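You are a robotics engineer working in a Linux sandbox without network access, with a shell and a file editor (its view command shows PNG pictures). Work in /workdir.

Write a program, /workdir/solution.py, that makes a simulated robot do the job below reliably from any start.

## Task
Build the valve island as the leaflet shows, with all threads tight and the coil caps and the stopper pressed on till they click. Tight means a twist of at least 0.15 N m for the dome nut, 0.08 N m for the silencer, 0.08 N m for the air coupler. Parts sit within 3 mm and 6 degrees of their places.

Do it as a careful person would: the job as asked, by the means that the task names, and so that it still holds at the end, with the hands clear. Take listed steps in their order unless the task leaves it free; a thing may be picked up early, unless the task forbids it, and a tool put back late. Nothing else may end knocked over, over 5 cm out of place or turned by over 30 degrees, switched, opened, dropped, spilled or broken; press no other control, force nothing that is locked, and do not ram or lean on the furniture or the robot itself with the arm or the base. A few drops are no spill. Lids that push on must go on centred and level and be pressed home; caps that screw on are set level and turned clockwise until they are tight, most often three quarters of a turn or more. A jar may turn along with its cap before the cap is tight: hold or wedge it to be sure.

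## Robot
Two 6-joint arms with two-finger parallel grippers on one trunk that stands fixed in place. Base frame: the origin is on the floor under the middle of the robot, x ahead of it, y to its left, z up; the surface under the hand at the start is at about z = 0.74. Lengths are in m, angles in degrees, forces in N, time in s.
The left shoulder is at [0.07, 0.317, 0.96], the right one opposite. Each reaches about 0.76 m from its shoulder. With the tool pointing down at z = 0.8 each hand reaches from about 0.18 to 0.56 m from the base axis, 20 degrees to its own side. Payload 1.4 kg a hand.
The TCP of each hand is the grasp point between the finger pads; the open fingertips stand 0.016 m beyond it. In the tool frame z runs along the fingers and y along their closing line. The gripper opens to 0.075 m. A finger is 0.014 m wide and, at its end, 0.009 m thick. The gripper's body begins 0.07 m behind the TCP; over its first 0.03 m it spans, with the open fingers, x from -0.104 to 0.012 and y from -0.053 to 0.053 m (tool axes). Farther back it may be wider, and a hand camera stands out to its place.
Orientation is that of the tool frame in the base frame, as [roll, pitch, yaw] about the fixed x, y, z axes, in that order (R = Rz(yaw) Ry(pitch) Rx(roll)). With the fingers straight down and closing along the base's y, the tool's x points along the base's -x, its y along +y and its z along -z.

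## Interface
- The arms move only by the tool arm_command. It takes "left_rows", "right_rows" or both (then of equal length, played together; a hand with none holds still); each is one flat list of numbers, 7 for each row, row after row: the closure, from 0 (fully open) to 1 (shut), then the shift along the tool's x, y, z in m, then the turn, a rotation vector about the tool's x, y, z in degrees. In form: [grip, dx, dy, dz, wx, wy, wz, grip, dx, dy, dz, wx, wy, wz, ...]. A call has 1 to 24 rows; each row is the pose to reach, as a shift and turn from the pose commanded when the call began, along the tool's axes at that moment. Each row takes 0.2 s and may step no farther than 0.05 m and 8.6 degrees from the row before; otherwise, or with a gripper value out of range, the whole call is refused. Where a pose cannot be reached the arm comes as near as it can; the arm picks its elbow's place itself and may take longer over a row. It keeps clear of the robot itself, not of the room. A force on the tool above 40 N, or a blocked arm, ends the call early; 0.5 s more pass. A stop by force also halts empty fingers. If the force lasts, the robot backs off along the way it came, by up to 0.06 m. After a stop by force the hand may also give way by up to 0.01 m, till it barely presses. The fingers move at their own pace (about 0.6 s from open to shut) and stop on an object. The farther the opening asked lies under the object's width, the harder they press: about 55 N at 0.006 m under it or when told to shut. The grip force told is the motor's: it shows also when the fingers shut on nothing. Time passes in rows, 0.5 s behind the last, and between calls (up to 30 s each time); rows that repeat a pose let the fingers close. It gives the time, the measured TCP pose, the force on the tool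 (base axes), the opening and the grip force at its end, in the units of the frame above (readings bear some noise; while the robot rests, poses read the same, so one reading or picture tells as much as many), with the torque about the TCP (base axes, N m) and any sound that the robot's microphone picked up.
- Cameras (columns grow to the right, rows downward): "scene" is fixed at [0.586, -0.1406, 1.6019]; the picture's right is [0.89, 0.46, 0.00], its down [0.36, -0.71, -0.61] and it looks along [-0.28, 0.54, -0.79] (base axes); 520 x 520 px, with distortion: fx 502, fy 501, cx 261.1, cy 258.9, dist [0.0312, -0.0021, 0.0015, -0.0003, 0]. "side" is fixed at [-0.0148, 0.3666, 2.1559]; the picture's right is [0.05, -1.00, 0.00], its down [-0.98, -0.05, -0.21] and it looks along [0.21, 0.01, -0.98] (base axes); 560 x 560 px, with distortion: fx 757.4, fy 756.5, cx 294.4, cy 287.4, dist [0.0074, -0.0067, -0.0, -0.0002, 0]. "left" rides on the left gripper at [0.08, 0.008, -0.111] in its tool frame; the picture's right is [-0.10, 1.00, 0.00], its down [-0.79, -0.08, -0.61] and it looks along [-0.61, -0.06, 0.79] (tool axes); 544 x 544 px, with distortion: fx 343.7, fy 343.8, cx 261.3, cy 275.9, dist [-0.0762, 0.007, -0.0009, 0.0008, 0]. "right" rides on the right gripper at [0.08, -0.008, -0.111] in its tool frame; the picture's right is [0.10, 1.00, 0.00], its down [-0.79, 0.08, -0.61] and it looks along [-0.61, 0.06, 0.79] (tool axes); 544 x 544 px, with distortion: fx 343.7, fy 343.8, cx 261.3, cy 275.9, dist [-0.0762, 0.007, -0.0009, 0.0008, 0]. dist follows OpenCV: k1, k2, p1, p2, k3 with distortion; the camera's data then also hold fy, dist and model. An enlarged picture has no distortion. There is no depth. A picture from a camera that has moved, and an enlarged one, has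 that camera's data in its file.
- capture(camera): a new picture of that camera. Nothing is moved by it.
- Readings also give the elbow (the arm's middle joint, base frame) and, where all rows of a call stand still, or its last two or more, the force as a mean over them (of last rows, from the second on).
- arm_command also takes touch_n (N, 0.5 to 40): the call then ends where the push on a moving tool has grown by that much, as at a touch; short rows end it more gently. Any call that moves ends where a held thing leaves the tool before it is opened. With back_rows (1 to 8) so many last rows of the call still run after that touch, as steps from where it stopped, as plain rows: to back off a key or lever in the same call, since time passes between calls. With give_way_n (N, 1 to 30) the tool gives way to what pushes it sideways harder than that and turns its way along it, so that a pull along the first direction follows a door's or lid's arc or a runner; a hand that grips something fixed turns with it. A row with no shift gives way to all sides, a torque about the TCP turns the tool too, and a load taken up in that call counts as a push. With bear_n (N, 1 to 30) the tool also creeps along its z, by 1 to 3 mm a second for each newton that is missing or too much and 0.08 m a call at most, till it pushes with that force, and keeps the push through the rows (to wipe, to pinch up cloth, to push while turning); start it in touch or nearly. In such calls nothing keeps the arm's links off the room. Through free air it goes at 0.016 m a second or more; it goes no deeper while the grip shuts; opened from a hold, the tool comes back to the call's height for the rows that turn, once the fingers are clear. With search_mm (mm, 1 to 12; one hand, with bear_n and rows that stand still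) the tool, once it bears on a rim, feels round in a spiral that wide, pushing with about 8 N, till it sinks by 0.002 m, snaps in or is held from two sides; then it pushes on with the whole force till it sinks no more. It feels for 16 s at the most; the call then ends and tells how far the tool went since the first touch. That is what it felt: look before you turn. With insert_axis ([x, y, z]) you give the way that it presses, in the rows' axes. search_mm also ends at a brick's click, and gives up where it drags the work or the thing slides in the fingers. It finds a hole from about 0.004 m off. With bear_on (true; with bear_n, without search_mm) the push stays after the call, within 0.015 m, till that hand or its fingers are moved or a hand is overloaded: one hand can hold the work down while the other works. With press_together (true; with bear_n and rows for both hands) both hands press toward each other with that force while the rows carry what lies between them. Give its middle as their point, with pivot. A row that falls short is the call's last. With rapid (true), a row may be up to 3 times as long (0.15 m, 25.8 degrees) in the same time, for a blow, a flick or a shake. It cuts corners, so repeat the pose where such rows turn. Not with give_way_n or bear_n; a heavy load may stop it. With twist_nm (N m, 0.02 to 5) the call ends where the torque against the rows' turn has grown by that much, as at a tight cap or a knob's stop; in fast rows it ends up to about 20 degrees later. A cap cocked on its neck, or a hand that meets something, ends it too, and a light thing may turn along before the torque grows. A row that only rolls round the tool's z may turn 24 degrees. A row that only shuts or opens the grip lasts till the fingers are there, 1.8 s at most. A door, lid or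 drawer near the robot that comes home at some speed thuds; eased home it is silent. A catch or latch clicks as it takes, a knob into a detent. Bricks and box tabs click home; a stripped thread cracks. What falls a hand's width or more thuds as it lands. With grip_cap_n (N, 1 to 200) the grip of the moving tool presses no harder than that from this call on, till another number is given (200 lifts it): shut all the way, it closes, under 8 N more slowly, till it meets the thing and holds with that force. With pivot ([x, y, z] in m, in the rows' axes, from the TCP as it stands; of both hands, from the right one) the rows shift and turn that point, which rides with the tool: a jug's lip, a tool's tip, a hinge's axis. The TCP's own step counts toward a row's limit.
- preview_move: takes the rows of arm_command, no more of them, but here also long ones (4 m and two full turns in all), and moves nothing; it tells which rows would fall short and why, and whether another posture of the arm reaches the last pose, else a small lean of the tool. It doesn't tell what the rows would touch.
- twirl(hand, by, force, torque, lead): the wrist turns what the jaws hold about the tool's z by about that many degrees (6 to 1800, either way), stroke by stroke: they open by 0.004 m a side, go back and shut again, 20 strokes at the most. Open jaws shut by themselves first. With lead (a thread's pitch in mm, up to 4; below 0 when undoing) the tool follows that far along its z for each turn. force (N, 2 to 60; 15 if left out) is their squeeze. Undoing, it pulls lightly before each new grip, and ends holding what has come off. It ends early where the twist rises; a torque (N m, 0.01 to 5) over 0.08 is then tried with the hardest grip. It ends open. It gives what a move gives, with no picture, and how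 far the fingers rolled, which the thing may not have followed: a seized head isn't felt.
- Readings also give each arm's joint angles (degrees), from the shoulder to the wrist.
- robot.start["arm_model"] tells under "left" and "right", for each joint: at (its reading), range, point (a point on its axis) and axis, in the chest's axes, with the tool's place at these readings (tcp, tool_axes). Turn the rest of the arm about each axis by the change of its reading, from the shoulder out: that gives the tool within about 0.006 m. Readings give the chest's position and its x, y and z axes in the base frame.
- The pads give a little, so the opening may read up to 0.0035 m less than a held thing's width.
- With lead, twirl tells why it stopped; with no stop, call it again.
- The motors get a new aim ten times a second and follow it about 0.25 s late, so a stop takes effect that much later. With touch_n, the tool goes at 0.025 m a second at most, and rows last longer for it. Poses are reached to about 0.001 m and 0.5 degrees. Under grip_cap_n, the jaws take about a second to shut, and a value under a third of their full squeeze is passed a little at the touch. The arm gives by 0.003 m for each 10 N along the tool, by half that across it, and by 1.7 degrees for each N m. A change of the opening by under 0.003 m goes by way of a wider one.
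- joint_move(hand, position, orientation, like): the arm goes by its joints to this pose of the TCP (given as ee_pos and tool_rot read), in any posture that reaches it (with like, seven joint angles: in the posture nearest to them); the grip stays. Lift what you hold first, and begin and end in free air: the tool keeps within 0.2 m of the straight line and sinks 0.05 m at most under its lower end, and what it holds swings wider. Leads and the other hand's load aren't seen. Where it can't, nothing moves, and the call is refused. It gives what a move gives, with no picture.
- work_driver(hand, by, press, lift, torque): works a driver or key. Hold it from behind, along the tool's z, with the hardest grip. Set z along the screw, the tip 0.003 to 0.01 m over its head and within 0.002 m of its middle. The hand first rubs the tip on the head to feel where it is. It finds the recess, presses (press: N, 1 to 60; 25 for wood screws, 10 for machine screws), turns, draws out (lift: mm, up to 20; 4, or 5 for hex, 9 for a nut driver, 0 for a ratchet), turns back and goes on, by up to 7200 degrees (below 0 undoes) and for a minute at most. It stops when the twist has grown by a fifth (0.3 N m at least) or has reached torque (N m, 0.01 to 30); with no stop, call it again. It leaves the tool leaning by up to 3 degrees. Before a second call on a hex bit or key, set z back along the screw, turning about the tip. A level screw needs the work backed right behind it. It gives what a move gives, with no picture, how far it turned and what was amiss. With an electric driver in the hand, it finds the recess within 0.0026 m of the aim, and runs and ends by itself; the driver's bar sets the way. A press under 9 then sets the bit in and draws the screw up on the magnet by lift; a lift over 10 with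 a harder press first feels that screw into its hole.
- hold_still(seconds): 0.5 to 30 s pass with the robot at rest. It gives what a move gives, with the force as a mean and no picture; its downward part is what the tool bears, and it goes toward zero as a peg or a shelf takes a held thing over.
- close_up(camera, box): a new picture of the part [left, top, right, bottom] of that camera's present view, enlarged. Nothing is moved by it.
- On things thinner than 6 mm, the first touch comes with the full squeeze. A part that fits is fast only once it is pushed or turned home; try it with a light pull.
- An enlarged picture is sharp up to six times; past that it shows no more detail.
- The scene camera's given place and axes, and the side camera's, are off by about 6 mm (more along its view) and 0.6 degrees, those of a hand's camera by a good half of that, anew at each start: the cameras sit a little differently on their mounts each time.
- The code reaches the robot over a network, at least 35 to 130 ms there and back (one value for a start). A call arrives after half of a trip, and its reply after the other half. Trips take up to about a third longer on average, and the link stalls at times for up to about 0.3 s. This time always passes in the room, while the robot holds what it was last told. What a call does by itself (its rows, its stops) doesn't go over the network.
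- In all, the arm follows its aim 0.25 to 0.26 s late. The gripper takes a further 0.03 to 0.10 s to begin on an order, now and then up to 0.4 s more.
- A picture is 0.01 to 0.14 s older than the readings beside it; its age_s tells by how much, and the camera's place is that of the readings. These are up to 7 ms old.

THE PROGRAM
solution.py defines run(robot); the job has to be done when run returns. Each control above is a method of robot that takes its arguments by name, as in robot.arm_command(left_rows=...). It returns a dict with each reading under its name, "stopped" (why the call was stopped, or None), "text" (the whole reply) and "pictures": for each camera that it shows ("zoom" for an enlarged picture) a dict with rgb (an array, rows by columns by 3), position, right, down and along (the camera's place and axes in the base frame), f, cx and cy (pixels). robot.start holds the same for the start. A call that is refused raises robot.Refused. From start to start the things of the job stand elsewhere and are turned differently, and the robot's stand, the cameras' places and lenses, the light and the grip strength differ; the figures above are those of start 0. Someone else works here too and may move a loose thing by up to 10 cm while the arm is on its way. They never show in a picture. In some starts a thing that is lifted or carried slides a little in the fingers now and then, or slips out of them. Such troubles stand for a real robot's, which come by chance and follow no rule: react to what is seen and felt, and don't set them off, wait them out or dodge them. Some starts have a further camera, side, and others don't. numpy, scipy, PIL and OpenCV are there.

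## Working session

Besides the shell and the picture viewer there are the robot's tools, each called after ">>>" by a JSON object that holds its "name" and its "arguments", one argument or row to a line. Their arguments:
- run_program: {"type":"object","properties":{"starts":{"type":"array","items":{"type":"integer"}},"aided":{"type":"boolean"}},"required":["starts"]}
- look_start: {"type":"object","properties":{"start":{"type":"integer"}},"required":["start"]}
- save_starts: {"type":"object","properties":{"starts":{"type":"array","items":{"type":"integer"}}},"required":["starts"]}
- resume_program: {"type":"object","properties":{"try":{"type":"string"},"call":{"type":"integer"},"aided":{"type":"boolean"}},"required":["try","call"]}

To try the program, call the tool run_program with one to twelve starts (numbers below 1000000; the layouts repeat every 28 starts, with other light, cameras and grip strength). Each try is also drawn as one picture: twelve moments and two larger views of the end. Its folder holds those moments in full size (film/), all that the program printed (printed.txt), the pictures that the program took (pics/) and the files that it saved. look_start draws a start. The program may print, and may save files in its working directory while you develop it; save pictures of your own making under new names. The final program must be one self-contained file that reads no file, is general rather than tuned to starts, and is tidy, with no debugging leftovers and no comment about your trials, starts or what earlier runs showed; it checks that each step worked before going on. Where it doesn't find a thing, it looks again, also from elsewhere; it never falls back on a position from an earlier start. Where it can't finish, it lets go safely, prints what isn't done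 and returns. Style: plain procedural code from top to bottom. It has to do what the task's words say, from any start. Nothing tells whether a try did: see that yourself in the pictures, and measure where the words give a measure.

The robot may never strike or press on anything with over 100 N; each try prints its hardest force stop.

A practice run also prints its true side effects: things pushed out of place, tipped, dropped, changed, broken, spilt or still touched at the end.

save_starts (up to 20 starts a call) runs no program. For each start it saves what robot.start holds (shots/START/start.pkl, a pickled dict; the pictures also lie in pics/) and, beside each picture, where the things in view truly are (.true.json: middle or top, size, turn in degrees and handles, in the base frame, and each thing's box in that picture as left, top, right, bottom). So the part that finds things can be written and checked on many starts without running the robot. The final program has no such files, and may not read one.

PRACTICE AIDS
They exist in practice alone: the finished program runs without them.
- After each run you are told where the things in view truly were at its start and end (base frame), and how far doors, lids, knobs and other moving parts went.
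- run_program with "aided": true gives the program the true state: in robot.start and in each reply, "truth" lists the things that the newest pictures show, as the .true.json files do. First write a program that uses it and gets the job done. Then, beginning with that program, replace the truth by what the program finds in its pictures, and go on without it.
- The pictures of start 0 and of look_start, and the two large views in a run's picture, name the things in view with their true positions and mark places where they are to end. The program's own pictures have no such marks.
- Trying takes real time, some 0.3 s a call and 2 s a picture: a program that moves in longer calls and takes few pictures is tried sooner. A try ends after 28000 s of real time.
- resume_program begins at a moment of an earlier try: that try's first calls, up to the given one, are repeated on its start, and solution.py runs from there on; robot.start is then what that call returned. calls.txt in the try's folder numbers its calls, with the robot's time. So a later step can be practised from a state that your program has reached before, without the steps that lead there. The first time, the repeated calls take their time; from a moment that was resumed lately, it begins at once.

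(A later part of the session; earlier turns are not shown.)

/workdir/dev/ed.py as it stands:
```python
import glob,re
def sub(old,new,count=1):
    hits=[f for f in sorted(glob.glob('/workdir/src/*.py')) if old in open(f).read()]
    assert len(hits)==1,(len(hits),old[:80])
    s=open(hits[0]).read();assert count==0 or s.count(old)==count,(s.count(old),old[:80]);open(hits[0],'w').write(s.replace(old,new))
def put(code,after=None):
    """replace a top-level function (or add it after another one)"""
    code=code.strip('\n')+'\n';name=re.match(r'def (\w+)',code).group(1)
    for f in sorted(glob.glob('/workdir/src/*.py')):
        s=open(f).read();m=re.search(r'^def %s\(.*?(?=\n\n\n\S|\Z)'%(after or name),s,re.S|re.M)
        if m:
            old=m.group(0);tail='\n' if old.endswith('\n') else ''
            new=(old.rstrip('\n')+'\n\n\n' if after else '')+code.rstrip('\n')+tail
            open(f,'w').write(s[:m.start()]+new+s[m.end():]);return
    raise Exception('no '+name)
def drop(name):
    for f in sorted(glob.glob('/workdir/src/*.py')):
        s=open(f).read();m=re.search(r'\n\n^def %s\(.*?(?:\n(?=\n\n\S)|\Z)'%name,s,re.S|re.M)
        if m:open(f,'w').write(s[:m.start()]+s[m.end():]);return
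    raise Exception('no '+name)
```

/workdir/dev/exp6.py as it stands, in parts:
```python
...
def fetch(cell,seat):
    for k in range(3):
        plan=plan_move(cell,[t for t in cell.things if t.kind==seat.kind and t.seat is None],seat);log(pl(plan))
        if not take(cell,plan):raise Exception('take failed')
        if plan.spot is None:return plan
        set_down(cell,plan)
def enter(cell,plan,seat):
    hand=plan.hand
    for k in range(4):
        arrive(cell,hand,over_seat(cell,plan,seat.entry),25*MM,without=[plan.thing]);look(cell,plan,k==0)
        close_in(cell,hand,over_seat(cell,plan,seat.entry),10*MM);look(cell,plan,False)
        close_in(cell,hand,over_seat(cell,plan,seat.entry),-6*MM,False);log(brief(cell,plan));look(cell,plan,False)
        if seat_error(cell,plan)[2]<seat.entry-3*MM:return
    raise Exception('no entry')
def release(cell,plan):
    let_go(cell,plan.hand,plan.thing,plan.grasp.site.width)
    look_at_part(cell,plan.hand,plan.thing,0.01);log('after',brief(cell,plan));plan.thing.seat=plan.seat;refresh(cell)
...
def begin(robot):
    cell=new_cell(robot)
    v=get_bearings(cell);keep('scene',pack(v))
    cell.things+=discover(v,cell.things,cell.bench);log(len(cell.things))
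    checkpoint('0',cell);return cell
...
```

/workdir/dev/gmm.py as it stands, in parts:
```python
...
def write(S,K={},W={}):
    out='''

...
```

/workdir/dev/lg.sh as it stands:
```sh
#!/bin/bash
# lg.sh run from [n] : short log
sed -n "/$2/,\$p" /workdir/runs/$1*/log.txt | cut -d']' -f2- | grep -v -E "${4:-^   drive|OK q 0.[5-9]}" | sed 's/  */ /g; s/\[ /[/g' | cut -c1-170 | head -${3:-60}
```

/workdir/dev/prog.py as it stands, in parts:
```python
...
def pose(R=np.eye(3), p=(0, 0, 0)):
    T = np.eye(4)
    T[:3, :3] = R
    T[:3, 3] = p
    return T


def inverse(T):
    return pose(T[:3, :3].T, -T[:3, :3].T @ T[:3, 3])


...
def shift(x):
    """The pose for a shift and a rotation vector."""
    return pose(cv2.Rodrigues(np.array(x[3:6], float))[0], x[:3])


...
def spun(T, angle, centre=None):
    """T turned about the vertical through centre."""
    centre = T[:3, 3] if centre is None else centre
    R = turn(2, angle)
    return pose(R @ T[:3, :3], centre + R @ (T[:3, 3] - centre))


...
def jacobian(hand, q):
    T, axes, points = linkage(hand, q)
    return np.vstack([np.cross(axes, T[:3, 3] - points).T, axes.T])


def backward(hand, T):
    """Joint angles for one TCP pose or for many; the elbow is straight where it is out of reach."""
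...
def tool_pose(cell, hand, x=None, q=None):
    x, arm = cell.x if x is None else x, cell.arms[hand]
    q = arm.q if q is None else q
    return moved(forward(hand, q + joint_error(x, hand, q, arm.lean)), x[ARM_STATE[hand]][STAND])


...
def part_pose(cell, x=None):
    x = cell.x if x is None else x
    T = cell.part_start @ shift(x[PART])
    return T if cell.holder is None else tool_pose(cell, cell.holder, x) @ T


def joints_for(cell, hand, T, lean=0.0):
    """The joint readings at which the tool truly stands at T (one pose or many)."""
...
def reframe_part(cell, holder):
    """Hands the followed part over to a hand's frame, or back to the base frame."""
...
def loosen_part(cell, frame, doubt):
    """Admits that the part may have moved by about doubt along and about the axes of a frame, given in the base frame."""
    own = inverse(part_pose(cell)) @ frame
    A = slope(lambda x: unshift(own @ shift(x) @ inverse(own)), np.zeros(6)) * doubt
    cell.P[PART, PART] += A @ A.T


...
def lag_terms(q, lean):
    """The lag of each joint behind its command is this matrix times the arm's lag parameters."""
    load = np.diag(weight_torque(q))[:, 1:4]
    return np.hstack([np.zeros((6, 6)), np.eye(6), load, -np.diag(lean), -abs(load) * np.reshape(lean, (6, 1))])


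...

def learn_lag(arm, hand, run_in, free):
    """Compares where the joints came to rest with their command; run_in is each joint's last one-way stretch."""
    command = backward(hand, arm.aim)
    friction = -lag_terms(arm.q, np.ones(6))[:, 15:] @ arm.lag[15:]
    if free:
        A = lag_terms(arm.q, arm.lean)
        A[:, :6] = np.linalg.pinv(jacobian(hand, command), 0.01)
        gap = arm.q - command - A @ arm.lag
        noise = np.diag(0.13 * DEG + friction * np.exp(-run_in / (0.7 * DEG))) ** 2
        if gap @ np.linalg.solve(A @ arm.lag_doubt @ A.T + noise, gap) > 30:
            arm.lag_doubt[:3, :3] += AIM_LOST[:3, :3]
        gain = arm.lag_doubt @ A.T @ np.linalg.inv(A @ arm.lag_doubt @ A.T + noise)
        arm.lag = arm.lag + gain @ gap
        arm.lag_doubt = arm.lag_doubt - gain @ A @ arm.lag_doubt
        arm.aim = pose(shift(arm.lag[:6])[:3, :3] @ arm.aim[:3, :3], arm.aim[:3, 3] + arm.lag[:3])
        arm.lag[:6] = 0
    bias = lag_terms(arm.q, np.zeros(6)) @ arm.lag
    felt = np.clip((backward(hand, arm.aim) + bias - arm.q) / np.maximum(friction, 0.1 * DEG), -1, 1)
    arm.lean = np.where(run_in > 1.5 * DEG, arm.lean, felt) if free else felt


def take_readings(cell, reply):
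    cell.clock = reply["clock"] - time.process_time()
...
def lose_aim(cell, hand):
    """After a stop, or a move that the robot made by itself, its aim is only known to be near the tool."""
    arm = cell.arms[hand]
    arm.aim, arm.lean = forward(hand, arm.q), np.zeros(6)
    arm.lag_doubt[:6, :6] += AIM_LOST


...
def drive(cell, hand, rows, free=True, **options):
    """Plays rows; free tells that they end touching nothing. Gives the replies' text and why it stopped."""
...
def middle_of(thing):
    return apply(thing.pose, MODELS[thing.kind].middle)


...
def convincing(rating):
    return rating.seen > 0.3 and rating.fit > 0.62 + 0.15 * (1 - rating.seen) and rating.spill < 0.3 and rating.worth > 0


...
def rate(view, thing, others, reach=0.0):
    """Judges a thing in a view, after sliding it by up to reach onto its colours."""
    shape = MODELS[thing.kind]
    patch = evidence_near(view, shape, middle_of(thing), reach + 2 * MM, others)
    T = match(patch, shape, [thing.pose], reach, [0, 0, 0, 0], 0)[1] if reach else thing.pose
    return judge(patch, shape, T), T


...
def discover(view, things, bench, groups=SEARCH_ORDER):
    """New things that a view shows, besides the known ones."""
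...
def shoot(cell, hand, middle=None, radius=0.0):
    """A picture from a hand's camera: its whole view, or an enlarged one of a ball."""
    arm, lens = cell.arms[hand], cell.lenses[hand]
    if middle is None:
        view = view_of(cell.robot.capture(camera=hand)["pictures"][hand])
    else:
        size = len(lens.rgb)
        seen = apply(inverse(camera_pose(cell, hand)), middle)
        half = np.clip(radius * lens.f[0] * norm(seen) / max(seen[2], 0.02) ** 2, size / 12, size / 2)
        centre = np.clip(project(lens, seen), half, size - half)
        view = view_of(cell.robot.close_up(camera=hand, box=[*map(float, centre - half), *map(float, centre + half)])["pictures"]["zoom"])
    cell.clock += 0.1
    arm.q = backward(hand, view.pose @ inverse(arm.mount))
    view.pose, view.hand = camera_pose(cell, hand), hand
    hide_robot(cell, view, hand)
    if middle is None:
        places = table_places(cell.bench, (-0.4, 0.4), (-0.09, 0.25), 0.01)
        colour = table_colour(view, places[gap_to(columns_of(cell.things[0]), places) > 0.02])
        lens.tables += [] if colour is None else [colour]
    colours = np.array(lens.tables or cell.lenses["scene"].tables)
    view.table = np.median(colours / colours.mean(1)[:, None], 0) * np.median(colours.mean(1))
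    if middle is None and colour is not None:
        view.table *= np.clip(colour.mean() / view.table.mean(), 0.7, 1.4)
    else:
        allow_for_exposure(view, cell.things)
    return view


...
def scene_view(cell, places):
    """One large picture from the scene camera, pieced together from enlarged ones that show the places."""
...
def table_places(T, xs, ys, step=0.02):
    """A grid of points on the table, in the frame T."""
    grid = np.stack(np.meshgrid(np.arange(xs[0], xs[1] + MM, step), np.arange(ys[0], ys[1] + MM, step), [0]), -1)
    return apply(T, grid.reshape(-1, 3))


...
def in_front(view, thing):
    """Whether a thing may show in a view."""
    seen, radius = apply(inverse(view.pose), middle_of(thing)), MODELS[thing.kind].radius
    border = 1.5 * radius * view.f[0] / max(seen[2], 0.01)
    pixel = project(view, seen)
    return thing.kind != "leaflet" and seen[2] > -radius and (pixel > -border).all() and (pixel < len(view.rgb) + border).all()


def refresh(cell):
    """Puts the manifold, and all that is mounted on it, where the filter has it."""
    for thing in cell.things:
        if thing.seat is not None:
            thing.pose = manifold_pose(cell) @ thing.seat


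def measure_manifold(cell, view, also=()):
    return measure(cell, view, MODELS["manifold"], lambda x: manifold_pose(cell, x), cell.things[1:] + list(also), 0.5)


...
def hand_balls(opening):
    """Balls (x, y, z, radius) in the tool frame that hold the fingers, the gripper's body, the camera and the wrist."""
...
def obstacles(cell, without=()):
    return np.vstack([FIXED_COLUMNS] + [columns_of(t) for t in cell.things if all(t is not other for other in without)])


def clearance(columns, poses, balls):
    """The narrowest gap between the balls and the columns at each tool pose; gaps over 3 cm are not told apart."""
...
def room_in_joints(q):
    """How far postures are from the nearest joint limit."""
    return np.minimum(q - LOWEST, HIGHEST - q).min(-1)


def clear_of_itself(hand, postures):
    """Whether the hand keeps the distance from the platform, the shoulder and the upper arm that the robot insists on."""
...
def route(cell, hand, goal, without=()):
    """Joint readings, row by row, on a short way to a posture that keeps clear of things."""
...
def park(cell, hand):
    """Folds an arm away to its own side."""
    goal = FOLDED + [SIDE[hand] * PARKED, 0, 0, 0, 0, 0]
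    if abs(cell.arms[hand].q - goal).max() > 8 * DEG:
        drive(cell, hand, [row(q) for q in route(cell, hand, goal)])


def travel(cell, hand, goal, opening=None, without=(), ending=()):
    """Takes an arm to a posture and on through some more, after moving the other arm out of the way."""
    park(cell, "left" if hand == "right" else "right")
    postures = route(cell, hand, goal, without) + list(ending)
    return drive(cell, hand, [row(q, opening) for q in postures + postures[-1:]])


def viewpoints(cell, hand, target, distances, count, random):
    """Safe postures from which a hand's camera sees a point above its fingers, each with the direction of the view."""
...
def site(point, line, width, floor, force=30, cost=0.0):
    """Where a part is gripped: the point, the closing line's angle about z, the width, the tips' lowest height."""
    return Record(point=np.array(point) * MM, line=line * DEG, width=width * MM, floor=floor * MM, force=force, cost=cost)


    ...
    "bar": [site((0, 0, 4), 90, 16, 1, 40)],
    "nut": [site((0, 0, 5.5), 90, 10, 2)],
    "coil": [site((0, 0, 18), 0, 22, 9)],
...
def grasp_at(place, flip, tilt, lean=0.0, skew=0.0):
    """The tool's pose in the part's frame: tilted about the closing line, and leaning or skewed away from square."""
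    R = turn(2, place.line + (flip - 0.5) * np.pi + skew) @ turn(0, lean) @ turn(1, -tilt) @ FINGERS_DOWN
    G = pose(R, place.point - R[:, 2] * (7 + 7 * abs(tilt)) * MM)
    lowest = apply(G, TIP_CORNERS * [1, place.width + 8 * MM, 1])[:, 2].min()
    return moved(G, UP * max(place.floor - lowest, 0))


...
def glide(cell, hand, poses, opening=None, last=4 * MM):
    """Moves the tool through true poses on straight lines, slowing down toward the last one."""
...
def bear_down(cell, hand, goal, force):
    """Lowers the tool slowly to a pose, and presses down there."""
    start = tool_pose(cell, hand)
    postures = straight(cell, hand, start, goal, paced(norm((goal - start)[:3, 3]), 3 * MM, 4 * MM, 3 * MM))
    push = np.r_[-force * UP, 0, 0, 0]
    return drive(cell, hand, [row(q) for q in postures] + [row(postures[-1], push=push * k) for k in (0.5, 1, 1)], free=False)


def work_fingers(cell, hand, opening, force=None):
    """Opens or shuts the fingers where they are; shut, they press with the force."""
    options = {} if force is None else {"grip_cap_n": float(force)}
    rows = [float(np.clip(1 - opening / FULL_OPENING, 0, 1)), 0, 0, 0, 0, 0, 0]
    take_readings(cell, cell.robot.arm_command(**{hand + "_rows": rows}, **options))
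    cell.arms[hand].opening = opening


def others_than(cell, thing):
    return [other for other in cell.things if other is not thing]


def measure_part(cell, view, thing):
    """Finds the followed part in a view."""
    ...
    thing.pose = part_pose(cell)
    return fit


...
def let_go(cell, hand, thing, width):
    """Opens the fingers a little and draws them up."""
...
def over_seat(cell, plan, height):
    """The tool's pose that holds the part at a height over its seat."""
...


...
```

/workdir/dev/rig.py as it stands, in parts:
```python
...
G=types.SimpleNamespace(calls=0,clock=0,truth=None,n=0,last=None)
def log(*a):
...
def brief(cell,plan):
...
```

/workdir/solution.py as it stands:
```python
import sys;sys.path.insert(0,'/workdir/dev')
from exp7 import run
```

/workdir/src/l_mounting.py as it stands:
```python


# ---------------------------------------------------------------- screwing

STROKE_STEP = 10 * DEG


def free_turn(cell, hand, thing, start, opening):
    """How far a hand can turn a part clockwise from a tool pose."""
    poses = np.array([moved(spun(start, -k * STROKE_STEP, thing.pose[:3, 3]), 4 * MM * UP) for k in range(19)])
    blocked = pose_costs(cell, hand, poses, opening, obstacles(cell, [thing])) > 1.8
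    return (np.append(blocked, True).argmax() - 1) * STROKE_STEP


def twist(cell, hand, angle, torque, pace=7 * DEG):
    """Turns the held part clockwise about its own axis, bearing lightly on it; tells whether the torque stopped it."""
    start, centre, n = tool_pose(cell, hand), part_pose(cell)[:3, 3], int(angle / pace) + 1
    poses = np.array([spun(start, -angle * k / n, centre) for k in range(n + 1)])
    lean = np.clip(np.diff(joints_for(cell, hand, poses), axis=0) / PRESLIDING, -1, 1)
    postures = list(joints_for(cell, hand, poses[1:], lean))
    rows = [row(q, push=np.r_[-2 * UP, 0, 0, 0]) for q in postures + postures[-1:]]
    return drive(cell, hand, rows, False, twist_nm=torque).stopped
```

View /workdir/pics/leaf1.png

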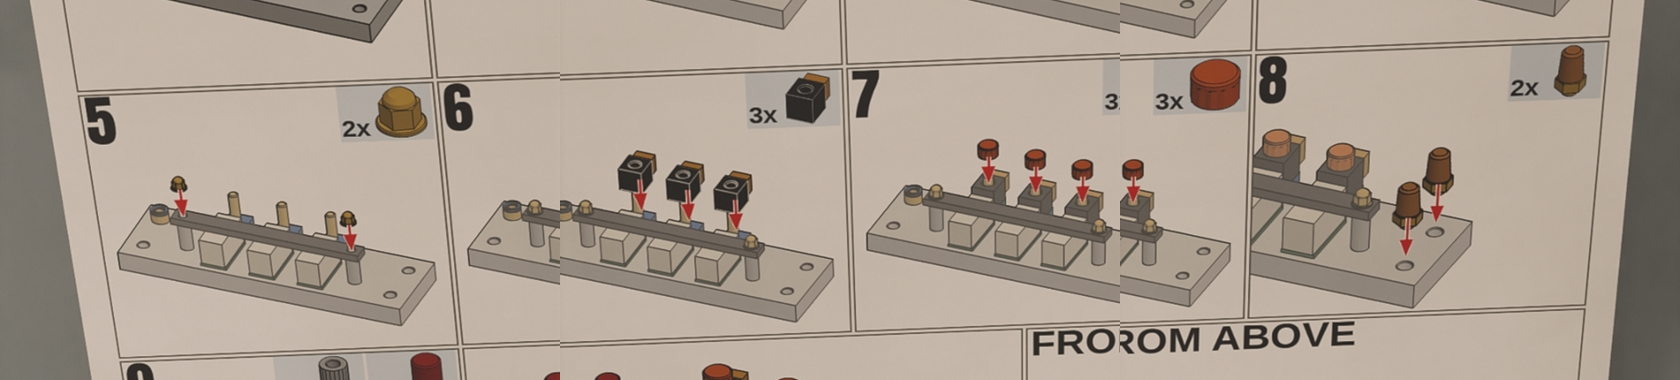

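```bash
cd /workdir; cat > dev/t.py <<'E'
from ed import *
sub('''    cell.clock += 0.1
    arm.q = backward(hand, view.pose @ inverse(arm.mount))
''','')
put('''
def learn_lag(arm, hand, run_in, free):
    """Compares where the joints came to rest with their command; run_in is each joint's last one-way stretch."""
    command = backward(hand, arm.aim)
    friction = -lag_terms(arm.q, np.ones(6))[:, 15:] @ arm.lag[15:]
    A = lag_terms(arm.q, arm.lean)
    A[:, :6] = np.linalg.pinv(jacobian(hand, command), 0.01)
    gap = arm.q - command - A @ arm.lag
    noise = np.diag(0.13 * DEG + friction * np.exp(-run_in / (0.7 * DEG))) ** 2
    if free and gap @ np.linalg.solve(A @ arm.lag_doubt @ A.T + noise, gap) > 30:
        free = (abs(arm.q - command - lag_terms(arm.q, np.zeros(6)) @ arm.lag) > friction + 0.5 * DEG).any()
        arm.lag_doubt[:3, :3] += AIM_LOST[:3, :3] * free
    if free:
        gain = arm.lag_doubt @ A.T @ np.linalg.inv(A @ arm.lag_doubt @ A.T + noise)
        arm.lag = arm.lag + gain @ gap
        arm.lag_doubt = arm.lag_doubt - gain @ A @ arm.lag_doubt
        arm.aim = pose(shift(arm.lag[:6])[:3, :3] @ arm.aim[:3, :3], arm.aim[:3, 3] + arm.lag[:3])
        arm.lag[:6] = 0
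    bias = lag_terms(arm.q, np.zeros(6)) @ arm.lag
    felt = np.clip((backward(hand, arm.aim) + bias - arm.q) / np.maximum(friction, 0.1 * DEG), -1, 1)
    arm.lean = np.where(run_in > 1.5 * DEG, arm.lean, felt) if free else felt
''')
put('''
def travel(cell, hand, goal, opening=None, without=(), ending=()):
    """Takes an arm to a posture and on through some more, after moving the other arm out of the way."""
    park(cell, "left" if hand == "right" else "right")
    *postures, before, last = [cell.arms[hand].q, *route(cell, hand, goal, without)]
    postures = [*postures, before, *[before + (last - before) * k for k in (0.55, 0.85, 1)], *ending][1:]
    return drive(cell, hand, [row(q, opening) for q in postures + postures[-1:]])
''')
sub('"nut": [site((0, 0, 5.5), 90, 10, 2)]','"nut": [site((0, 0, 5.5), 90, 10, 3.5)]')
E
PYTHONPATH=$PYTHONPATH:dev python dev/t.py 2>&1 | tail -3; grep -n "CHECKPOINT\|end$" runs/015_start24/log.txt; grep -i -h "sound\|hear" runs/*/texts.txt | sort | uniq -c | sort -rn | head; sed -n 1,22p runs/021_start7/texts.txt | cut -c1-200; dev/lg.sh 021_start7 GO 60 'xxxx'
```

```text
23:[32 54/66/11] CHECKPOINT 0 32
53:[52 83/102/13] CHECKPOINT d0 52
96:[78 118/156/15] CHECKPOINT d1 78
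139:[104 154/207/17] CHECKPOINT d2 104
169:[125 185/242/19] CHECKPOINT d3 125
210:[157 232/294/22] CHECKPOINT d4 157
264:[196 289/365/25] CHECKPOINT d5 196
305:[228 336/443/28] CHECKPOINT d6 228
306:[228 336/443/28] end
1 arm_command {'left_rows': 14} 
 clock: 3.4
left_ee_pos: [0.0376, 0.547, 1.0078]
left_tool_rot: [179.8, 11.1, -85.2]
left_ft_force: [-0.5, 0.8, 0.2]
left_moment: [-0.05, -0.01, -0.02]
left_gripper_width: 0.075
left_gripper_force: 0.0
left_joint angles: [-95.3, -5.3, 0.0, 102.4, 71.9, 90.0, -0.4]
left_elbow: [0.0606, 0.2936, 1.2237]
right_ee_pos: [0.2667, 0.0428, 0.9624]
right_tool_rot: [179.6, -0.4, -179.0]
right_ft_force: [-0.3, -0.2, 0.5]
right_moment: [0.02, 0.0, 0.0]
right_gripper_width: 0.0752
right_gripper_force: 0.0
right_joint angles: [53.7, 36.0, 0.0, 61.2, 82.8, 89.5, 52.7]
right_elbow: [0.1657, -0.1579, 1.1747]
left joints allow a turn about the tool's z of: [120.0, -120.0]
chest position: [0.0001, -0.0003, 0.9593]
chest axes: [[1.0, 0.0, 0.0], [0.0, 1.0, 0.0], [0.0, 0.0, 1.0]]
2 arm_command {'right_rows': 24} 
```

```bash
cd /workdir; cat > dev/t.py <<'E'
from ed import *
put('''
def take_stock(cell, view):
    """Drops the loose things that a view should show and does not, and adds those that it shows anew."""
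    for thing in [t for t in cell.things if t.seat is None and t.kind != "leaflet" and in_front(view, t)]:
        rating, T = rate(view, thing, others_than(cell, thing), 3 * MM)
        if rating.seen > 0.45 and not convincing(rating):
            cell.things = others_than(cell, thing)
    cell.things += discover(view, cell.things, cell.bench)
''',after='get_bearings')
put('''
def survey(cell):
    """Folds both arms away and finds the loose things anew with the scene camera."""
    for hand in SIDE:
        park(cell, hand)
    take_stock(cell, scene_view(cell, table_places(cell.bench, (-0.62, 0.62), (-0.2, 0.42))))
''',after='take_stock')
open('/workdir/src/l_mounting.py','w').write('''

# ---------------------------------------------------------------- screwing

STROKE_STEP = 10 * DEG
TURNING_SITES = {"nut": SITES["nut"][0], "silencer": site((0, 0, 28), 90, 14.6, 21), "coupler": site((0, 0, 34), 90, 21.8, 26)}


def free_turns(cell, hand, thing, start, opening, way):
    """How far a hand can turn about a part from a tool pose; way is 1 for anticlockwise and -1 for clockwise."""
    poses = np.array([spun(start, way * k * STROKE_STEP, thing.pose[:3, 3]) for k in range(25)])
    balls = hand_balls(opening)
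    q = joints_for(cell, hand, poses)
    gaps = clearance(obstacles(cell, [thing]), poses, balls[balls[:, 2] < 0.012])
    blocked = (gaps < 1.5 * MM) | (room_in_joints(q) < 4 * DEG) | ~clear_of_itself(hand, q) | (abs(q - q[0]).max(1) > 1.4 * np.arange(25) * STROKE_STEP + 0.1)
    return np.append(blocked[1:], True).argmax() * STROKE_STEP


def turn_about(cell, hand, start, centre, angle, pace=7 * DEG, push=0.0, **options):
    """Turns the tool from a pose about the vertical through centre, and takes up its offset from that pose on the way."""
    n = int(abs(angle) / pace) + 1
    poses = np.array([spun(start, angle * k / n, centre) for k in range(n + 1)])
    lean = np.clip(np.diff(joints_for(cell, hand, poses), axis=0) / PRESLIDING, -1, 1)
    postures = list(joints_for(cell, hand, poses[1:], lean))
    return drive(cell, hand, [row(q, push=np.r_[-push * UP, 0, 0, 0]) for q in postures + postures[-1:]], not push, **options)
''')
E
python dev/t.py; cat > dev/exp9.py <<'E'
from exp6 import *
import exp6
START=int(os.getcwd().split('start')[-1])
def look(cell,plan,whole=True):
    if whole:measure_manifold(cell,shoot(cell,plan.hand))
    plan.thing.pose=part_pose(cell)
    v=shoot(cell,plan.hand,middle_of(plan.thing),max(.045,MODELS[plan.thing.kind].radius+.012));measure_manifold(cell,v);measure_part(cell,v,plan.thing);log(brief(cell,plan))
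exp6.look=look
def heard():return [l for l in G.last['text'].split('\n') if 'sound' in l or 'hear' in l or 'click' in l or 'crack' in l]
def get(cell,seat):
    for k in range(4):
        try:
            plan=fetch(cell,seat);enter(cell,plan,seat);return plan
        except Exception as e:
            log('MISHAP',repr(e))
            for h,a in cell.arms.items():
                work_fingers(cell,h,.06);a.load=np.zeros((0,3))
            cell.holder=None;survey(cell)
    raise Exception('gave up')
def screw(cell,seat):
    plan=get(cell,seat);hand=plan.hand;arm=cell.arms[hand];thing=plan.thing;total=0;place=plan.grasp.site
    for k in range(14):
        T=tool_pose(cell,hand);c=part_pose(cell)[:3,3]
        a=min(free_turns(cell,hand,thing,T,place.width,-1),np.pi)
        r=turn_about(cell,hand,T,c,-a,push=2.0,twist_nm=0.1).stopped;total+=a;log('turned',a/DEG,total/DEG,r,brief(cell,plan),heard())
        if r:
            for F in (20,55):
                work_fingers(cell,hand,0,F)
                for j in range(6):
                    take_readings(cell,cell.robot.arm_command(**{hand+'_rows':[1.,0,0,0,0,0,1.5]*3}))
                    log('  more',F,'%.1f'%(arm.q[5]/DEG),brief(cell,plan),heard())
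            lose_aim(cell,hand);take_readings(cell,cell.robot.arm_command(**{hand+'_rows':[1.,0,0,0,0,0,-4]*3}));log('back',brief(cell,plan));lose_aim(cell,hand)
            let_go(cell,hand,thing,place.width);look(cell,plan,True);break
        reframe_part(cell,None);loosen_part(cell,part_pose(cell),[1*MM,1*MM,1*MM,.02,.02,.1]);thing.pose=part_pose(cell)
        work_fingers(cell,hand,place.width+10*MM);arm.load=np.zeros((0,3))
        place=TURNING_SITES[thing.kind]
        def grip_pose():
            T=tool_pose(cell,hand);P=part_pose(cell);G0=pose(p=P[:3,3])@grasp_at(place,0,0.0)
            d=np.arctan2(*T[1::-1,0])-np.arctan2(*G0[1::-1,0]);yaw=np.arctan2(P[1,0],P[0,0])
            if thing.kind=='nut':d=yaw+np.round((d-yaw)/(60*DEG))*60*DEG
            return spun(G0,d,P[:3,3])
        T=grip_pose()
        if k==0:glide(cell,hand,[T])
        a=min(free_turns(cell,hand,thing,T,place.width+10*MM,1),np.pi)
        if thing.kind=='nut':a=int(a/(59*DEG))*60*DEG
        turn_about(cell,hand,T,thing.pose[:3,3],a);look(cell,plan,False)
        log('regrip',a/DEG,(tool_pose(cell,hand)-grip_pose())[:3,3]/MM)
        glide(cell,hand,[grip_pose()],last=2*MM);log('regrip2',(tool_pose(cell,hand)-grip_pose())[:3,3]/MM)
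        work_fingers(cell,hand,0,20);reframe_part(cell,hand);log('w',arm.width/MM)
    thing.seat=plan.seat;refresh(cell)
def press(cell,seat):
    plan=get(cell,seat);hand=plan.hand;work_fingers(cell,hand,0,55)
    for F in (3,8,13,18,24,30):
        r=bear_down(cell,hand,over_seat(cell,plan,0),F);log('press',F,r.stopped,brief(cell,plan),[l for l in r.text.split('\n') if 'sound' in l or 'click' in l])
        if 'click' in r.text or r.stopped:break
    look(cell,plan,False);bear_down(cell,hand,tool_pose(cell,hand),0);release(cell,plan)
def easy(cell,seat):
    plan=get(cell,seat);bear_down(cell,plan.hand,over_seat(cell,plan,0),3);look(cell,plan,False);release(cell,plan)
@guarded
def run(robot):
    cell=begin(robot)
    todo={24:STEPS[0]+STEPS[1]+STEPS[2]+STEPS[3][:1],1:STEPS[6],7:STEPS[7]+STEPS[8],16:STEPS[8]+STEPS[7],3:STEPS[0][:1]+STEPS[1][:1]+STEPS[4][:1]+STEPS[5][:1]}[START]
    for s in todo:
        log('GO',s.kind)
        (screw if s.kind in THREADED else press if s.kind in('cap','stopper') else easy)(cell,s)
E
echo "import sys;sys.path.insert(0,'/workdir/dev')
from exp9 import run" > solution.py
```

```text
(no output)
```

>>> {"name": "run_program", "arguments": {
  "starts": [1,7,16,3,24]
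}}

```text
start 1: the program ran to its end; ended at 390 s after 252 calls; force stops 0; side effects: none; picture: runs/023_start1/film.png
truly, at the start (base frame, m): valve manifold middle [0.463, -0.036, 0.776], turned -96.0 degrees; valve gasket middle [0.493, 0.27, 0.741], turned -92.0 degrees; air valve middle [0.38, 0.202, 0.764], turned 52.0 degrees; solenoid coil middle [0.397, -0.227, 0.753], turned 6.0 degrees; valve gasket middle [0.452, 0.368, 0.741], turned -45.0 degrees; air valve middle [0.571, 0.083, 0.764], turned 125.0 degrees; solenoid coil middle [0.61, -0.443, 0.753], turned -176.0 degrees; valve gasket middle [0.687, 0.209, 0.741], turned 58.0 degrees; air valve middle [0.567, 0.183, 0.764], turned 44.0 degrees; solenoid coil middle [0.572, -0.156, 0.753], turned -115.0 degrees; clamp bar middle [0.552, -0.296, 0.744], turned 57.0 degrees; coil cap middle [0.444, -0.339, 0.747], turned -103.0 degrees; coil cap middle [0.453, -0.262, 0.747], turned 71.0 degrees; coil cap middle [0.547, -0.22, 0.747], turned 31.0 degrees; dome nut middle [0.706, 0.123, 0.746], turned 134.0 degrees; dome nut middle [0.349, -0.059, 0.746], turned 23.0 degrees
truly, at the end (base frame, m): valve manifold middle [0.369, -0.036, 0.775], turned -50.0 degrees; valve gasket middle [0.493, 0.27, 0.741], turned -92.0 degrees; air valve middle [0.38, 0.202, 0.764], turned 52.0 degrees; solenoid coil middle [0.397, -0.227, 0.753], turned 6.0 degrees; valve gasket middle [0.452, 0.368, 0.741], turned -45.0 degrees; air valve middle [0.571, 0.083, 0.764], turned 125.0 degrees; solenoid coil middle [0.61, -0.443, 0.753], turned -176.0 degrees; valve gasket middle [0.687, 0.209, 0.741], turned 58.0 degrees; air valve middle [0.567, 0.183, 0.764], turned 44.0 degrees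; solenoid coil middle [0.572, -0.156, 0.753], turned -115.0 degrees; clamp bar middle [0.552, -0.296, 0.744], turned 57.0 degrees; coil cap middle [0.444, -0.339, 0.747], turned -103.0 degrees; coil cap middle [0.453, -0.262, 0.747], turned 71.0 degrees; coil cap middle [0.547, -0.22, 0.747], turned 31.0 degrees; dome nut middle [0.706, 0.123, 0.746], turned 134.0 degrees; dome nut middle [0.335, -0.071, 0.746], turned 31.0 degrees

start 7: the program ran to its end; ended at 168 s after 152 calls; force stops 0; side effects: none; picture: runs/023_start7/film.png
truly, at the start (base frame, m): valve manifold middle [0.356, 0.414, 0.776], turned -87.0 degrees; valve gasket middle [0.619, 0.52, 0.741], turned -146.0 degrees; air valve middle [0.494, 0.656, 0.764], turned 130.0 degrees; solenoid coil middle [0.269, 0.465, 0.753], turned 76.0 degrees; valve gasket middle [0.535, 0.431, 0.741], turned 5.0 degrees; air valve middle [0.269, 0.559, 0.764], turned 4.0 degrees; solenoid coil middle [0.405, 0.067, 0.753], turned -159.0 degrees; valve gasket middle [0.54, 0.755, 0.741], turned 144.0 degrees; air valve middle [0.529, 0.57, 0.764], turned 135.0 degrees; solenoid coil middle [0.268, 0.308, 0.753], turned -16.0 degrees; clamp bar middle [0.475, 0.41, 0.758], turned -90.0 degrees; coil cap middle [0.268, 0.015, 0.747], turned -43.0 degrees; coil cap middle [0.358, 0.093, 0.747], turned 87.0 degrees; coil cap middle [0.486, 0.291, 0.747], turned -110.0 degrees; dome nut middle [0.275, 0.097, 0.746], turned -51.0 degrees; dome nut middle [0.515, 0.501, 0.746], turned 156.0 degrees
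truly, at the end (base frame, m): valve manifold middle [0.347, 0.413, 0.776], turned -82.0 degrees; valve gasket middle [0.619, 0.52, 0.741], turned -146.0 degrees; air valve middle [0.494, 0.656, 0.764], turned 130.0 degrees; solenoid coil middle [0.269, 0.465, 0.753], turned 76.0 degrees; valve gasket middle [0.535, 0.431, 0.741], turned 5.0 degrees; air valve middle [0.269, 0.559, 0.764], turned 4.0 degrees; solenoid coil middle [0.405, 0.067, 0.753], turned -159.0 degrees; valve gasket middle [0.54, 0.755, 0.741], turned 144.0 degrees; air valve middle [0.529, 0.57, 0.764], turned 135.0 degrees; solenoid coil middle [0.268, 0.308, 0.753], turned -16.0 degrees; clamp bar middle [0.475, 0.41, 0.758], turned -90.0 degrees; coil cap middle [0.268, 0.015, 0.747], turned -43.0 degrees; coil cap middle [0.358, 0.093, 0.747], turned 87.0 degrees; coil cap middle [0.486, 0.291, 0.747], turned -110.0 degrees; dome nut middle [0.275, 0.097, 0.746], turned -51.0 degrees; dome nut middle [0.515, 0.501, 0.746], turned 156.0 degrees
t recent call last):
  File "/workdir/dev/rig.py", line 66, in run
    try:f(Proxy(robot))
        ~^^^^^^^^^^^^^^
  File "/workdir/dev/exp9.py", line 65, in run
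    (screw if s.kind in THREADED else press if s.kind in('cap','stopper') else easy)(cell,s)
    ~~~~~~~~~~~~~~~~~~~~~~~~~~~~~~~~~~~~~~~~~~~~~~~~~~~~~~~~~~~~~~~~~~~~~~~~~~~~~~~~^^^^^^^^
  File "/workdir/dev/exp9.py", line 21, in screw
    plan=get(cell,seat);hand=plan.hand;arm=cell.arms[hand];thing=plan.thing;total=0;place=plan.grasp.site
  File "/workdir/dev/exp9.py", line 19, in get
    raise Exception('gave up')
Exception: gave up

start 16: the program ran to its end; ended at 212 s after 165 calls; force stops 0; side effects: none; picture: runs/023_start16/film.png
truly, at the start (base frame, m): valve manifold middle [0.355, 0.35, 0.776], turned -90.0 degrees; valve gasket middle [0.486, 0.623, 0.741], turned 66.0 degrees; air valve middle [0.372, 0.737, 0.764], turned 96.0 degrees; solenoid coil middle [0.432, 0.143, 0.753], turned 166.0 degrees; valve gasket middle [0.62, 0.537, 0.741], turned 98.0 degrees; air valve middle [0.265, 0.523, 0.764], turned 28.0 degrees; solenoid coil middle [0.36, 0.156, 0.753], turned 72.0 degrees; valve gasket middle [0.495, 0.473, 0.741], turned 156.0 degrees; air valve middle [0.462, 0.546, 0.764], turned 110.0 degrees; solenoid coil middle [0.258, 0.307, 0.753], turned -86.0 degrees; clamp bar middle [0.608, 0.226, 0.744], turned 85.0 degrees; coil cap middle [0.282, -0.078, 0.747], turned -63.0 degrees; coil cap middle [0.365, 0.076, 0.747], turned 25.0 degrees; coil cap middle [0.487, 0.055, 0.747], turned 128.0 degrees; dome nut middle [0.638, 0.25, 0.746], turned 151.0 degrees; dome nut middle [0.426, 0.347, 0.746], turned 58.0 degrees
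truly, at the end (base frame, m): valve manifold middle [0.346, 0.353, 0.776], turned -86.0 degrees; valve gasket middle [0.486, 0.623, 0.741], turned 66.0 degrees; air valve middle [0.372, 0.737, 0.764], turned 96.0 degrees; solenoid coil middle [0.432, 0.143, 0.753], turned 166.0 degrees; valve gasket middle [0.62, 0.537, 0.741], turned 98.0 degrees; air valve middle [0.265, 0.523, 0.764], turned 28.0 degrees; solenoid coil middle [0.36, 0.156, 0.753], turned 72.0 degrees; valve gasket middle [0.495, 0.473, 0.741], turned 156.0 degrees; air valve middle [0.462, 0.546, 0.764], turned 110.0 degrees; solenoid coil middle [0.258, 0.307, 0.753], turned -86.0 degrees; clamp bar middle [0.608, 0.226, 0.744], turned 85.0 degrees; coil cap middle [0.282, -0.078, 0.747], turned -63.0 degrees; coil cap middle [0.365, 0.076, 0.747], turned 25.0 degrees; coil cap middle [0.487, 0.055, 0.747], turned 128.0 degrees; dome nut middle [0.638, 0.25, 0.746], turned 151.0 degrees; dome nut middle [0.426, 0.347, 0.746], turned 58.0 degrees
t recent call last):
  File "/workdir/dev/rig.py", line 66, in run
    try:f(Proxy(robot))
        ~^^^^^^^^^^^^^^
  File "/workdir/dev/exp9.py", line 65, in run
    (screw if s.kind in THREADED else press if s.kind in('cap','stopper') else easy)(cell,s)
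    ~~~~~~~~~~~~~~~~~~~~~~~~~~~~~~~~~~~~~~~~~~~~~~~~~~~~~~~~~~~~~~~~~~~~~~~~~~~~~~~~^^^^^^^^
  File "/workdir/dev/exp9.py", line 21, in screw
    plan=get(cell,seat);hand=plan.hand;arm=cell.arms[hand];thing=plan.thing;total=0;place=plan.grasp.site
  File "/workdir/dev/exp9.py", line 19, in get
    raise Exception('gave up')
Exception: gave up

start 3: the program ran to its end; ended at 303 s after 204 calls; force stops 1, the hardest at 40 N; side effects: none; picture: runs/023_start3/film.png
truly, at the start (base frame, m): valve manifold middle [0.408, -0.215, 0.776], turned -87.0 degrees; valve gasket middle [0.529, 0.102, 0.741], turned 167.0 degrees; air valve middle [0.644, -0.005, 0.764], turned -13.0 degrees; solenoid coil middle [0.679, -0.466, 0.753], turned -142.0 degrees; valve gasket middle [0.443, 0.244, 0.741], turned 92.0 degrees; air valve middle [0.505, -0.014, 0.764], turned -134.0 degrees; solenoid coil middle [0.552, -0.299, 0.753], turned 178.0 degrees; valve gasket middle [0.329, -0.207, 0.741], turned 5.0 degrees; air valve middle [0.607, 0.105, 0.764], turned -151.0 degrees; solenoid coil middle [0.493, -0.42, 0.753], turned 123.0 degrees; clamp bar middle [0.673, -0.171, 0.744], turned 100.0 degrees; coil cap middle [0.675, -0.351, 0.747], turned 144.0 degrees; coil cap middle [0.402, -0.613, 0.747], turned -177.0 degrees; coil cap middle [0.379, -0.395, 0.747], turned 96.0 degrees; dome nut middle [0.32, -0.374, 0.746], turned 60.0 degrees; dome nut middle [0.374, -0.049, 0.746], turned 59.0 degrees
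truly, at the end (base frame, m): valve manifold middle [0.407, -0.211, 0.776], turned -88.0 degrees; valve gasket middle [0.529, 0.102, 0.741], turned 167.0 degrees; air valve middle [0.644, -0.005, 0.764], turned -13.0 degrees; solenoid coil middle [0.679, -0.466, 0.753], turned -142.0 degrees; valve gasket middle [0.443, 0.244, 0.741], turned 92.0 degrees; air valve middle [0.407, -0.165, 0.791], turned -87.0 degrees; solenoid coil middle [0.436, -0.164, 0.792], turned -88.0 degrees; valve gasket middle [0.394, -0.166, 0.765], turned -88.0 degrees; air valve middle [0.607, 0.105, 0.764], turned -151.0 degrees; solenoid coil middle [0.493, -0.42, 0.753], turned 123.0 degrees; clamp bar middle [0.673, -0.171, 0.744], turned 100.0 degrees; coil cap middle [0.675, -0.351, 0.747], turned 144.0 degrees; coil cap middle [0.402, -0.613, 0.747], turned -177.0 degrees; coil cap middle [0.562, -0.175, 0.746], turned -61.0 degrees; dome nut middle [0.32, -0.374, 0.746], turned 60.0 degrees; dome nut middle [0.374, -0.049, 0.746], turned 59.0 degrees

start 24: the program ran to its end; ended at 366 s after 248 calls; force stops 0; side effects: none; picture: runs/023_start24/film.png
truly, at the start (base frame, m): valve manifold middle [0.361, 0.357, 0.776], turned -89.0 degrees; valve gasket middle [0.38, 0.531, 0.741], turned 81.0 degrees; air valve middle [0.483, 0.692, 0.764], turned 18.0 degrees; solenoid coil middle [0.259, 0.499, 0.753], turned 61.0 degrees; valve gasket middle [0.462, 0.484, 0.741], turned -73.0 degrees; air valve middle [0.493, 0.574, 0.764], turned 39.0 degrees; solenoid coil middle [0.443, 0.092, 0.753], turned 119.0 degrees; valve gasket middle [0.354, 0.742, 0.741], turned -104.0 degrees; air valve middle [0.654, 0.415, 0.764], turned 162.0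 degrees; solenoid coil middle [0.41, 0.169, 0.753], turned -164.0 degrees; clamp bar middle [0.329, 0.633, 0.75], turned 7.0 degrees; coil cap middle [0.28, 0.211, 0.747], turned -160.0 degrees; coil cap middle [0.467, 0.012, 0.747], turned 76.0 degrees; coil cap middle [0.289, 0.029, 0.747], turned 169.0 degrees; dome nut middle [0.508, 0.184, 0.746], turned -71.0 degrees; dome nut middle [0.303, 0.167, 0.746], turned 45.0 degrees
truly, at the end (base frame, m): valve manifold middle [0.361, 0.357, 0.776], turned -89.0 degrees; valve gasket middle [0.35, 0.311, 0.765], turned 91.0 degrees; air valve middle [0.478, 0.689, 0.751], turned -160.0 degrees; solenoid coil middle [0.259, 0.499, 0.753], turned 61.0 degrees; valve gasket middle [0.347, 0.403, 0.765], turned -88.0 degrees; air valve middle [0.361, 0.403, 0.791], turned -89.0 degrees; solenoid coil middle [0.443, 0.092, 0.753], turned 119.0 degrees; valve gasket middle [0.349, 0.357, 0.765], turned -89.0 degrees; air valve middle [0.362, 0.357, 0.791], turned -89.0 degrees; solenoid coil middle [0.41, 0.169, 0.753], turned -164.0 degrees; clamp bar middle [0.329, 0.633, 0.75], turned 7.0 degrees; coil cap middle [0.28, 0.211, 0.747], turned -160.0 degrees; coil cap middle [0.467, 0.012, 0.747], turned 76.0 degrees; coil cap middle [0.289, 0.029, 0.747], turned 169.0 degrees; dome nut middle [0.508, 0.184, 0.746], turned -71.0 degrees; dome nut middle [0.303, 0.167, 0.746], turned 45.0 degrees
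call last):
  File "/workdir/dev/rig.py", line 66, in run
    try:f(Proxy(robot))
        ~^^^^^^^^^^^^^^
  File "/workdir/dev/exp9.py", line 65, in run
    (screw if s.kind in THREADED else press if s.kind in('cap','stopper') else easy)(cell,s)
    ~~~~~~~~~~~~~~~~~~~~~~~~~~~~~~~~~~~~~~~~~~~~~~~~~~~~~~~~~~~~~~~~~~~~~~~~~~~~~~~~^^^^^^^^
  File "/workdir/dev/exp9.py", line 58, in easy
    plan=get(cell,seat);bear_down(cell,plan.hand,over_seat(cell,plan,0),3);look(cell,plan,False);release(cell,plan)
  File "/workdir/dev/exp9.py", line 19, in get
    raise Exception('gave up')
Exception: gave up
```

```bash
cd /workdir; dev/lg.sh 023_start1/ GO 70;
```

```text
sed: can't read /workdir/runs/023_start1/*/log.txt: No such file or directory
```

```bash
cd /workdir; sed -i 's#/workdir/runs/$1\*/log.txt#/workdir/runs/$1/log.txt#' dev/lg.sh; dev/lg.sh 023_start1 GO 64 '^   drive|OK q|^ off|regrip2|^ w '
```

```text
 GO silencer
 plan silencer right cost 1.9 site [0. 0. 11.] tilt 0 
 measure 36 manifold FAIL q 0.21 sup 170 strain -1.0 moved [0. 0. 0.] [0. 0. 0.]
 measure 38 manifold FAIL q 0.28 sup 153 strain -1.0 moved [0. 0. 0.] [0. 0. 0.]
 measure 40 manifold FAIL q 0.30 sup 154 strain -1.0 moved [0. 0. 0.] [0. 0. 0.]
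 measure 42 manifold FAIL q 0.20 sup 177 strain -1.0 moved [0. 0. 0.] [0. 0. 0.]
 measure 44 manifold FAIL q 0.43 sup 254 strain -1.0 moved [0. 0. 0.] [0. 0. 0.]
 measure 46 manifold FAIL q 0.30 sup 156 strain -1.0 moved [0. 0. 0.] [0. 0. 0.]
 MISHAP Exception('no entry')
 plan silencer right cost 2.5 site [0. 0. 11.] tilt 0 
 turned 90.0 90.0 None off [-0.2 -2.7 2.81] [-0.71 -1.16 -89.77] F [1.3 -0.2 1.9] M [-0.09 -0.07 0.01] w 15.8 []
 measure 58 manifold FAIL q 0.02 sup 12 strain -1.0 moved [0. 0. 0.] [0. 0. 0.]
 measure 59 silencer FAIL q 0.79 sup 210 strain 151.2 moved [0. 0. 0.] [0. 0. 0.]
 regrip 180.0 [21.82 15.97 2.5 ]
 STOP arm_command stopped in row 3 (right hand): the held thing left the tool; the commanded pose is now the measured one
 turned 180.0 270.0 stopped in row 3 (right hand): the held thing left the tool; the commanded pose is now the measured one off [5.07 -16.08 4.85] [-1.6 -4.65 -95.18] F [
 more 20 54.2 off [5.3 -14.21 5.35] [-1.63 -4.45 -93.89] F [0.49 0.92 2.29] M [0.03 -0.03 0.06] w 0.3 []
 more 20 53.0 off [6.44 -15.09 5.02] [-1.72 -4.52 -95.29] F [-0.49 0.22 1.42] M [0.06 -0.04 0. ] w 0.3 []
 more 20 52.2 off [6.38 -15.59 5.04] [-1.69 -4.52 -96.09] F [-0.03 1.26 2.12] M [0. -0.02 0.05] w 0.3 []
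 more 20 50.6 off [6.17 -15.3 5.32] [-1.6 -4.28 -97.79] F [-0.91 1.33 2.17] M [0.03 0. 0.04] w 0.3 []
 more 20 49.1 off [6.81 -16.4 5.33] [-1.79 -4.35 -99.49] F [-1.47 0.4 1.25] M [0.04 0.03 0.01] w 0.3 []
 more 20 47.9 off [8.41 -15.02 5.37] [-1.75 -4.23 -101.1 ] F [-1.53 -0.57 -0.09] M [0.07 0.04 0.02] w 0.3 []
 more 55 46.4 off [7.46 -14.81 6.03] [-1.67 -4. -102.6 ] F [-1.57 -0.88 -0.24] M [0. 0. 0.04] w 0.3 []
 more 55 45.1 off [7.54 -12.39 7.31] [-1.59 -3.53 -104.2 ] F [-1.81 -0.56 0.31] M [0.01 -0.01 0.05] w 0.3 []
 more 55 43.9 off [6.97 -12.54 7.65] [-1.54 -3.41 -105.4 ] F [-2.29 -0.72 0.21] M [0. 0.04 0.01] w 0.3 []
 more 55 42.2 off [6.5 -12.11 8.31] [-1.48 -3.16 -107.2 ] F [-2.09 -0.88 0.35] M [0.01 -0.01 -0.01] w 0.3 []
 more 55 41.0 off [6.66 -9.73 9.38] [-1.43 -2.8 -108.71] F [-2.06 -0.84 0.25] M [0.02 -0.01 0.04] w 0.3 []
 more 55 39.7 off [5.89 -9.72 9.33] [-1.4 -2.9 -110. ] F [-2.41 -1.15 0.32] M [0.03 0.04 -0.01] w 0.3 []
 back off [7.76 -10.19 4.17] [-1.47 -2.93 -107.31] F [0.31 0.38 0.87] M [0.08 -0.06 0.01] w 0.3
 measure 60 manifold FAIL q 0.10 sup 12 strain -1.0 moved [0. 0. 0.] [0. 0. 0.]
 measure 61 manifold FAIL q 0.04 sup 11 strain -1.0 moved [0. 0. 0.] [0. 0. 0.]
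 measure 62 silencer FAIL q 0.38 sup 28 strain -1.0 moved [0. 0. 0.] [0. 0. 0.]
 GO silencer
 plan silencer right cost 8.6 site [0. 0. 11.] tilt 51 relay
 plan silencer right cost 2.0 site [0. 0. 11.] tilt 0 
 measure 69 manifold FAIL q 0.07 sup 30 strain -1.0 moved [0. 0. 0.] [0. 0. 0.]
 measure 70 manifold FAIL q 0.03 sup 9 strain -1.0 moved [0. 0. 0.] [0. 0. 0.]
 measure 72 manifold FAIL q 0.02 sup 6 strain -1.0 moved [0. 0. 0.] [0. 0. 0.]
 measure 73 silencer FAIL q 0.07 sup 33 strain -1.0 moved [0. 0. 0.] [0. 0. 0.]
 measure 74 manifold FAIL q 0.01 sup 8 strain -1.0 moved [0. 0. 0.] [0. 0. 0.]
 measure 75 silencer FAIL q 0.06 sup 32 strain -1.0 moved [0. 0. 0.] [0. 0. 0.]
 turned 150.0 150.0 None off [14.22 -3.73 -9.34] [0.42 -3.5 -149.86] F [2.7 0.9 -1.7] M [-0.02 -0.02 0.03] w 16.0 []
 measure 76 manifold FAIL q 0.05 sup 7 strain -1.0 moved [0. 0. 0.] [0. 0. 0.]
 measure 77 silencer FAIL q 0.38 sup 130 strain -1.0 moved [0. 0. 0.] [0. 0. 0.]
 regrip 169.99999999999997 [0.77 -1.35 -0.17]
 turned 169.99999999999997 320.0 None off [13.03 -2.63 -9.56] [3.1 0.89 39.65] F [2.8 -0.1 1.2] M [0.01 -0.01 0. ] w 12.7 []
 measure 78 manifold FAIL q 0.05 sup 7 strain -1.0 moved [0. 0. 0.] [0. 0. 0.]
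 regrip 169.99999999999997 [-3.37 -0.73 2.94]
 turned 169.99999999999997 489.99999999999994 None off [16.3 -1.54 -15.05] [0.68 -1.06 -130.76] F [1.6 0.1 1. ] M [-0.01 0.03 0. ] w 13.4 []
 measure 80 manifold FAIL q 0.03 sup 5 strain -1.0 moved [0. 0. 0.] [0. 0. 0.]
 measure 81 silencer FAIL q 0.00 sup 0 strain 0.0 moved [0. 0. 0.] [0. 0. 0.]
 regrip 169.99999999999997 [0.85 0.59 -0.13]
 turned 169.99999999999997 660.0 None off [18.61 -6.51 -20.54] [-0.12 0.46 58.58] F [1.8 0.9 -0.5] M [-0.04 0.02 -0.01] w 0.0 []
 measure 82 manifold FAIL q 0.11 sup 27 strain -1.0 moved [0. 0. 0.] [0. 0. 0.]
 measure 83 silencer FAIL q 0.03 sup 3 strain -1.0 moved [0. 0. 0.] [0. 0. 0.]
 regrip 0.0 [-0.68 1.1 0.62]
 turned 0.0 660.0 None off [21.36 -10.88 -32.05] [-1.56 0.79 58.44] F [-0.9 -0.3 -0.1] M [0.02 0.04 0. ] w 0.0 []
 measure 84 manifold FAIL q 0.14 sup 14 strain -1.0 moved [0. 0. 0.] [0. 0. 0.]
 measure 85 silencer FAIL q 0.00 sup 0 strain 0.0 moved [0. 0. 0.] [0. 0. 0.]
 regrip 0.0 [6. 0.41 -6.57]
 turned 0.0 660.0 None off [26.12 -18.02 -32.23] [-3.32 1.2 58.11] F [1.1 0.7 -1.6] M [0. -0.01 -0.01] w 0.0 []
 measure 86 manifold FAIL q 0.01 sup 1 strain -1.0 moved [0. 0. 0.] [0. 0. 0.]
 measure 87 silencer FAIL q 0.00 sup 0 strain 0.0 moved [0. 0. 0.] [0. 0. 0.]
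 regrip 0.0 [2.36 -1.79 11.42]
```

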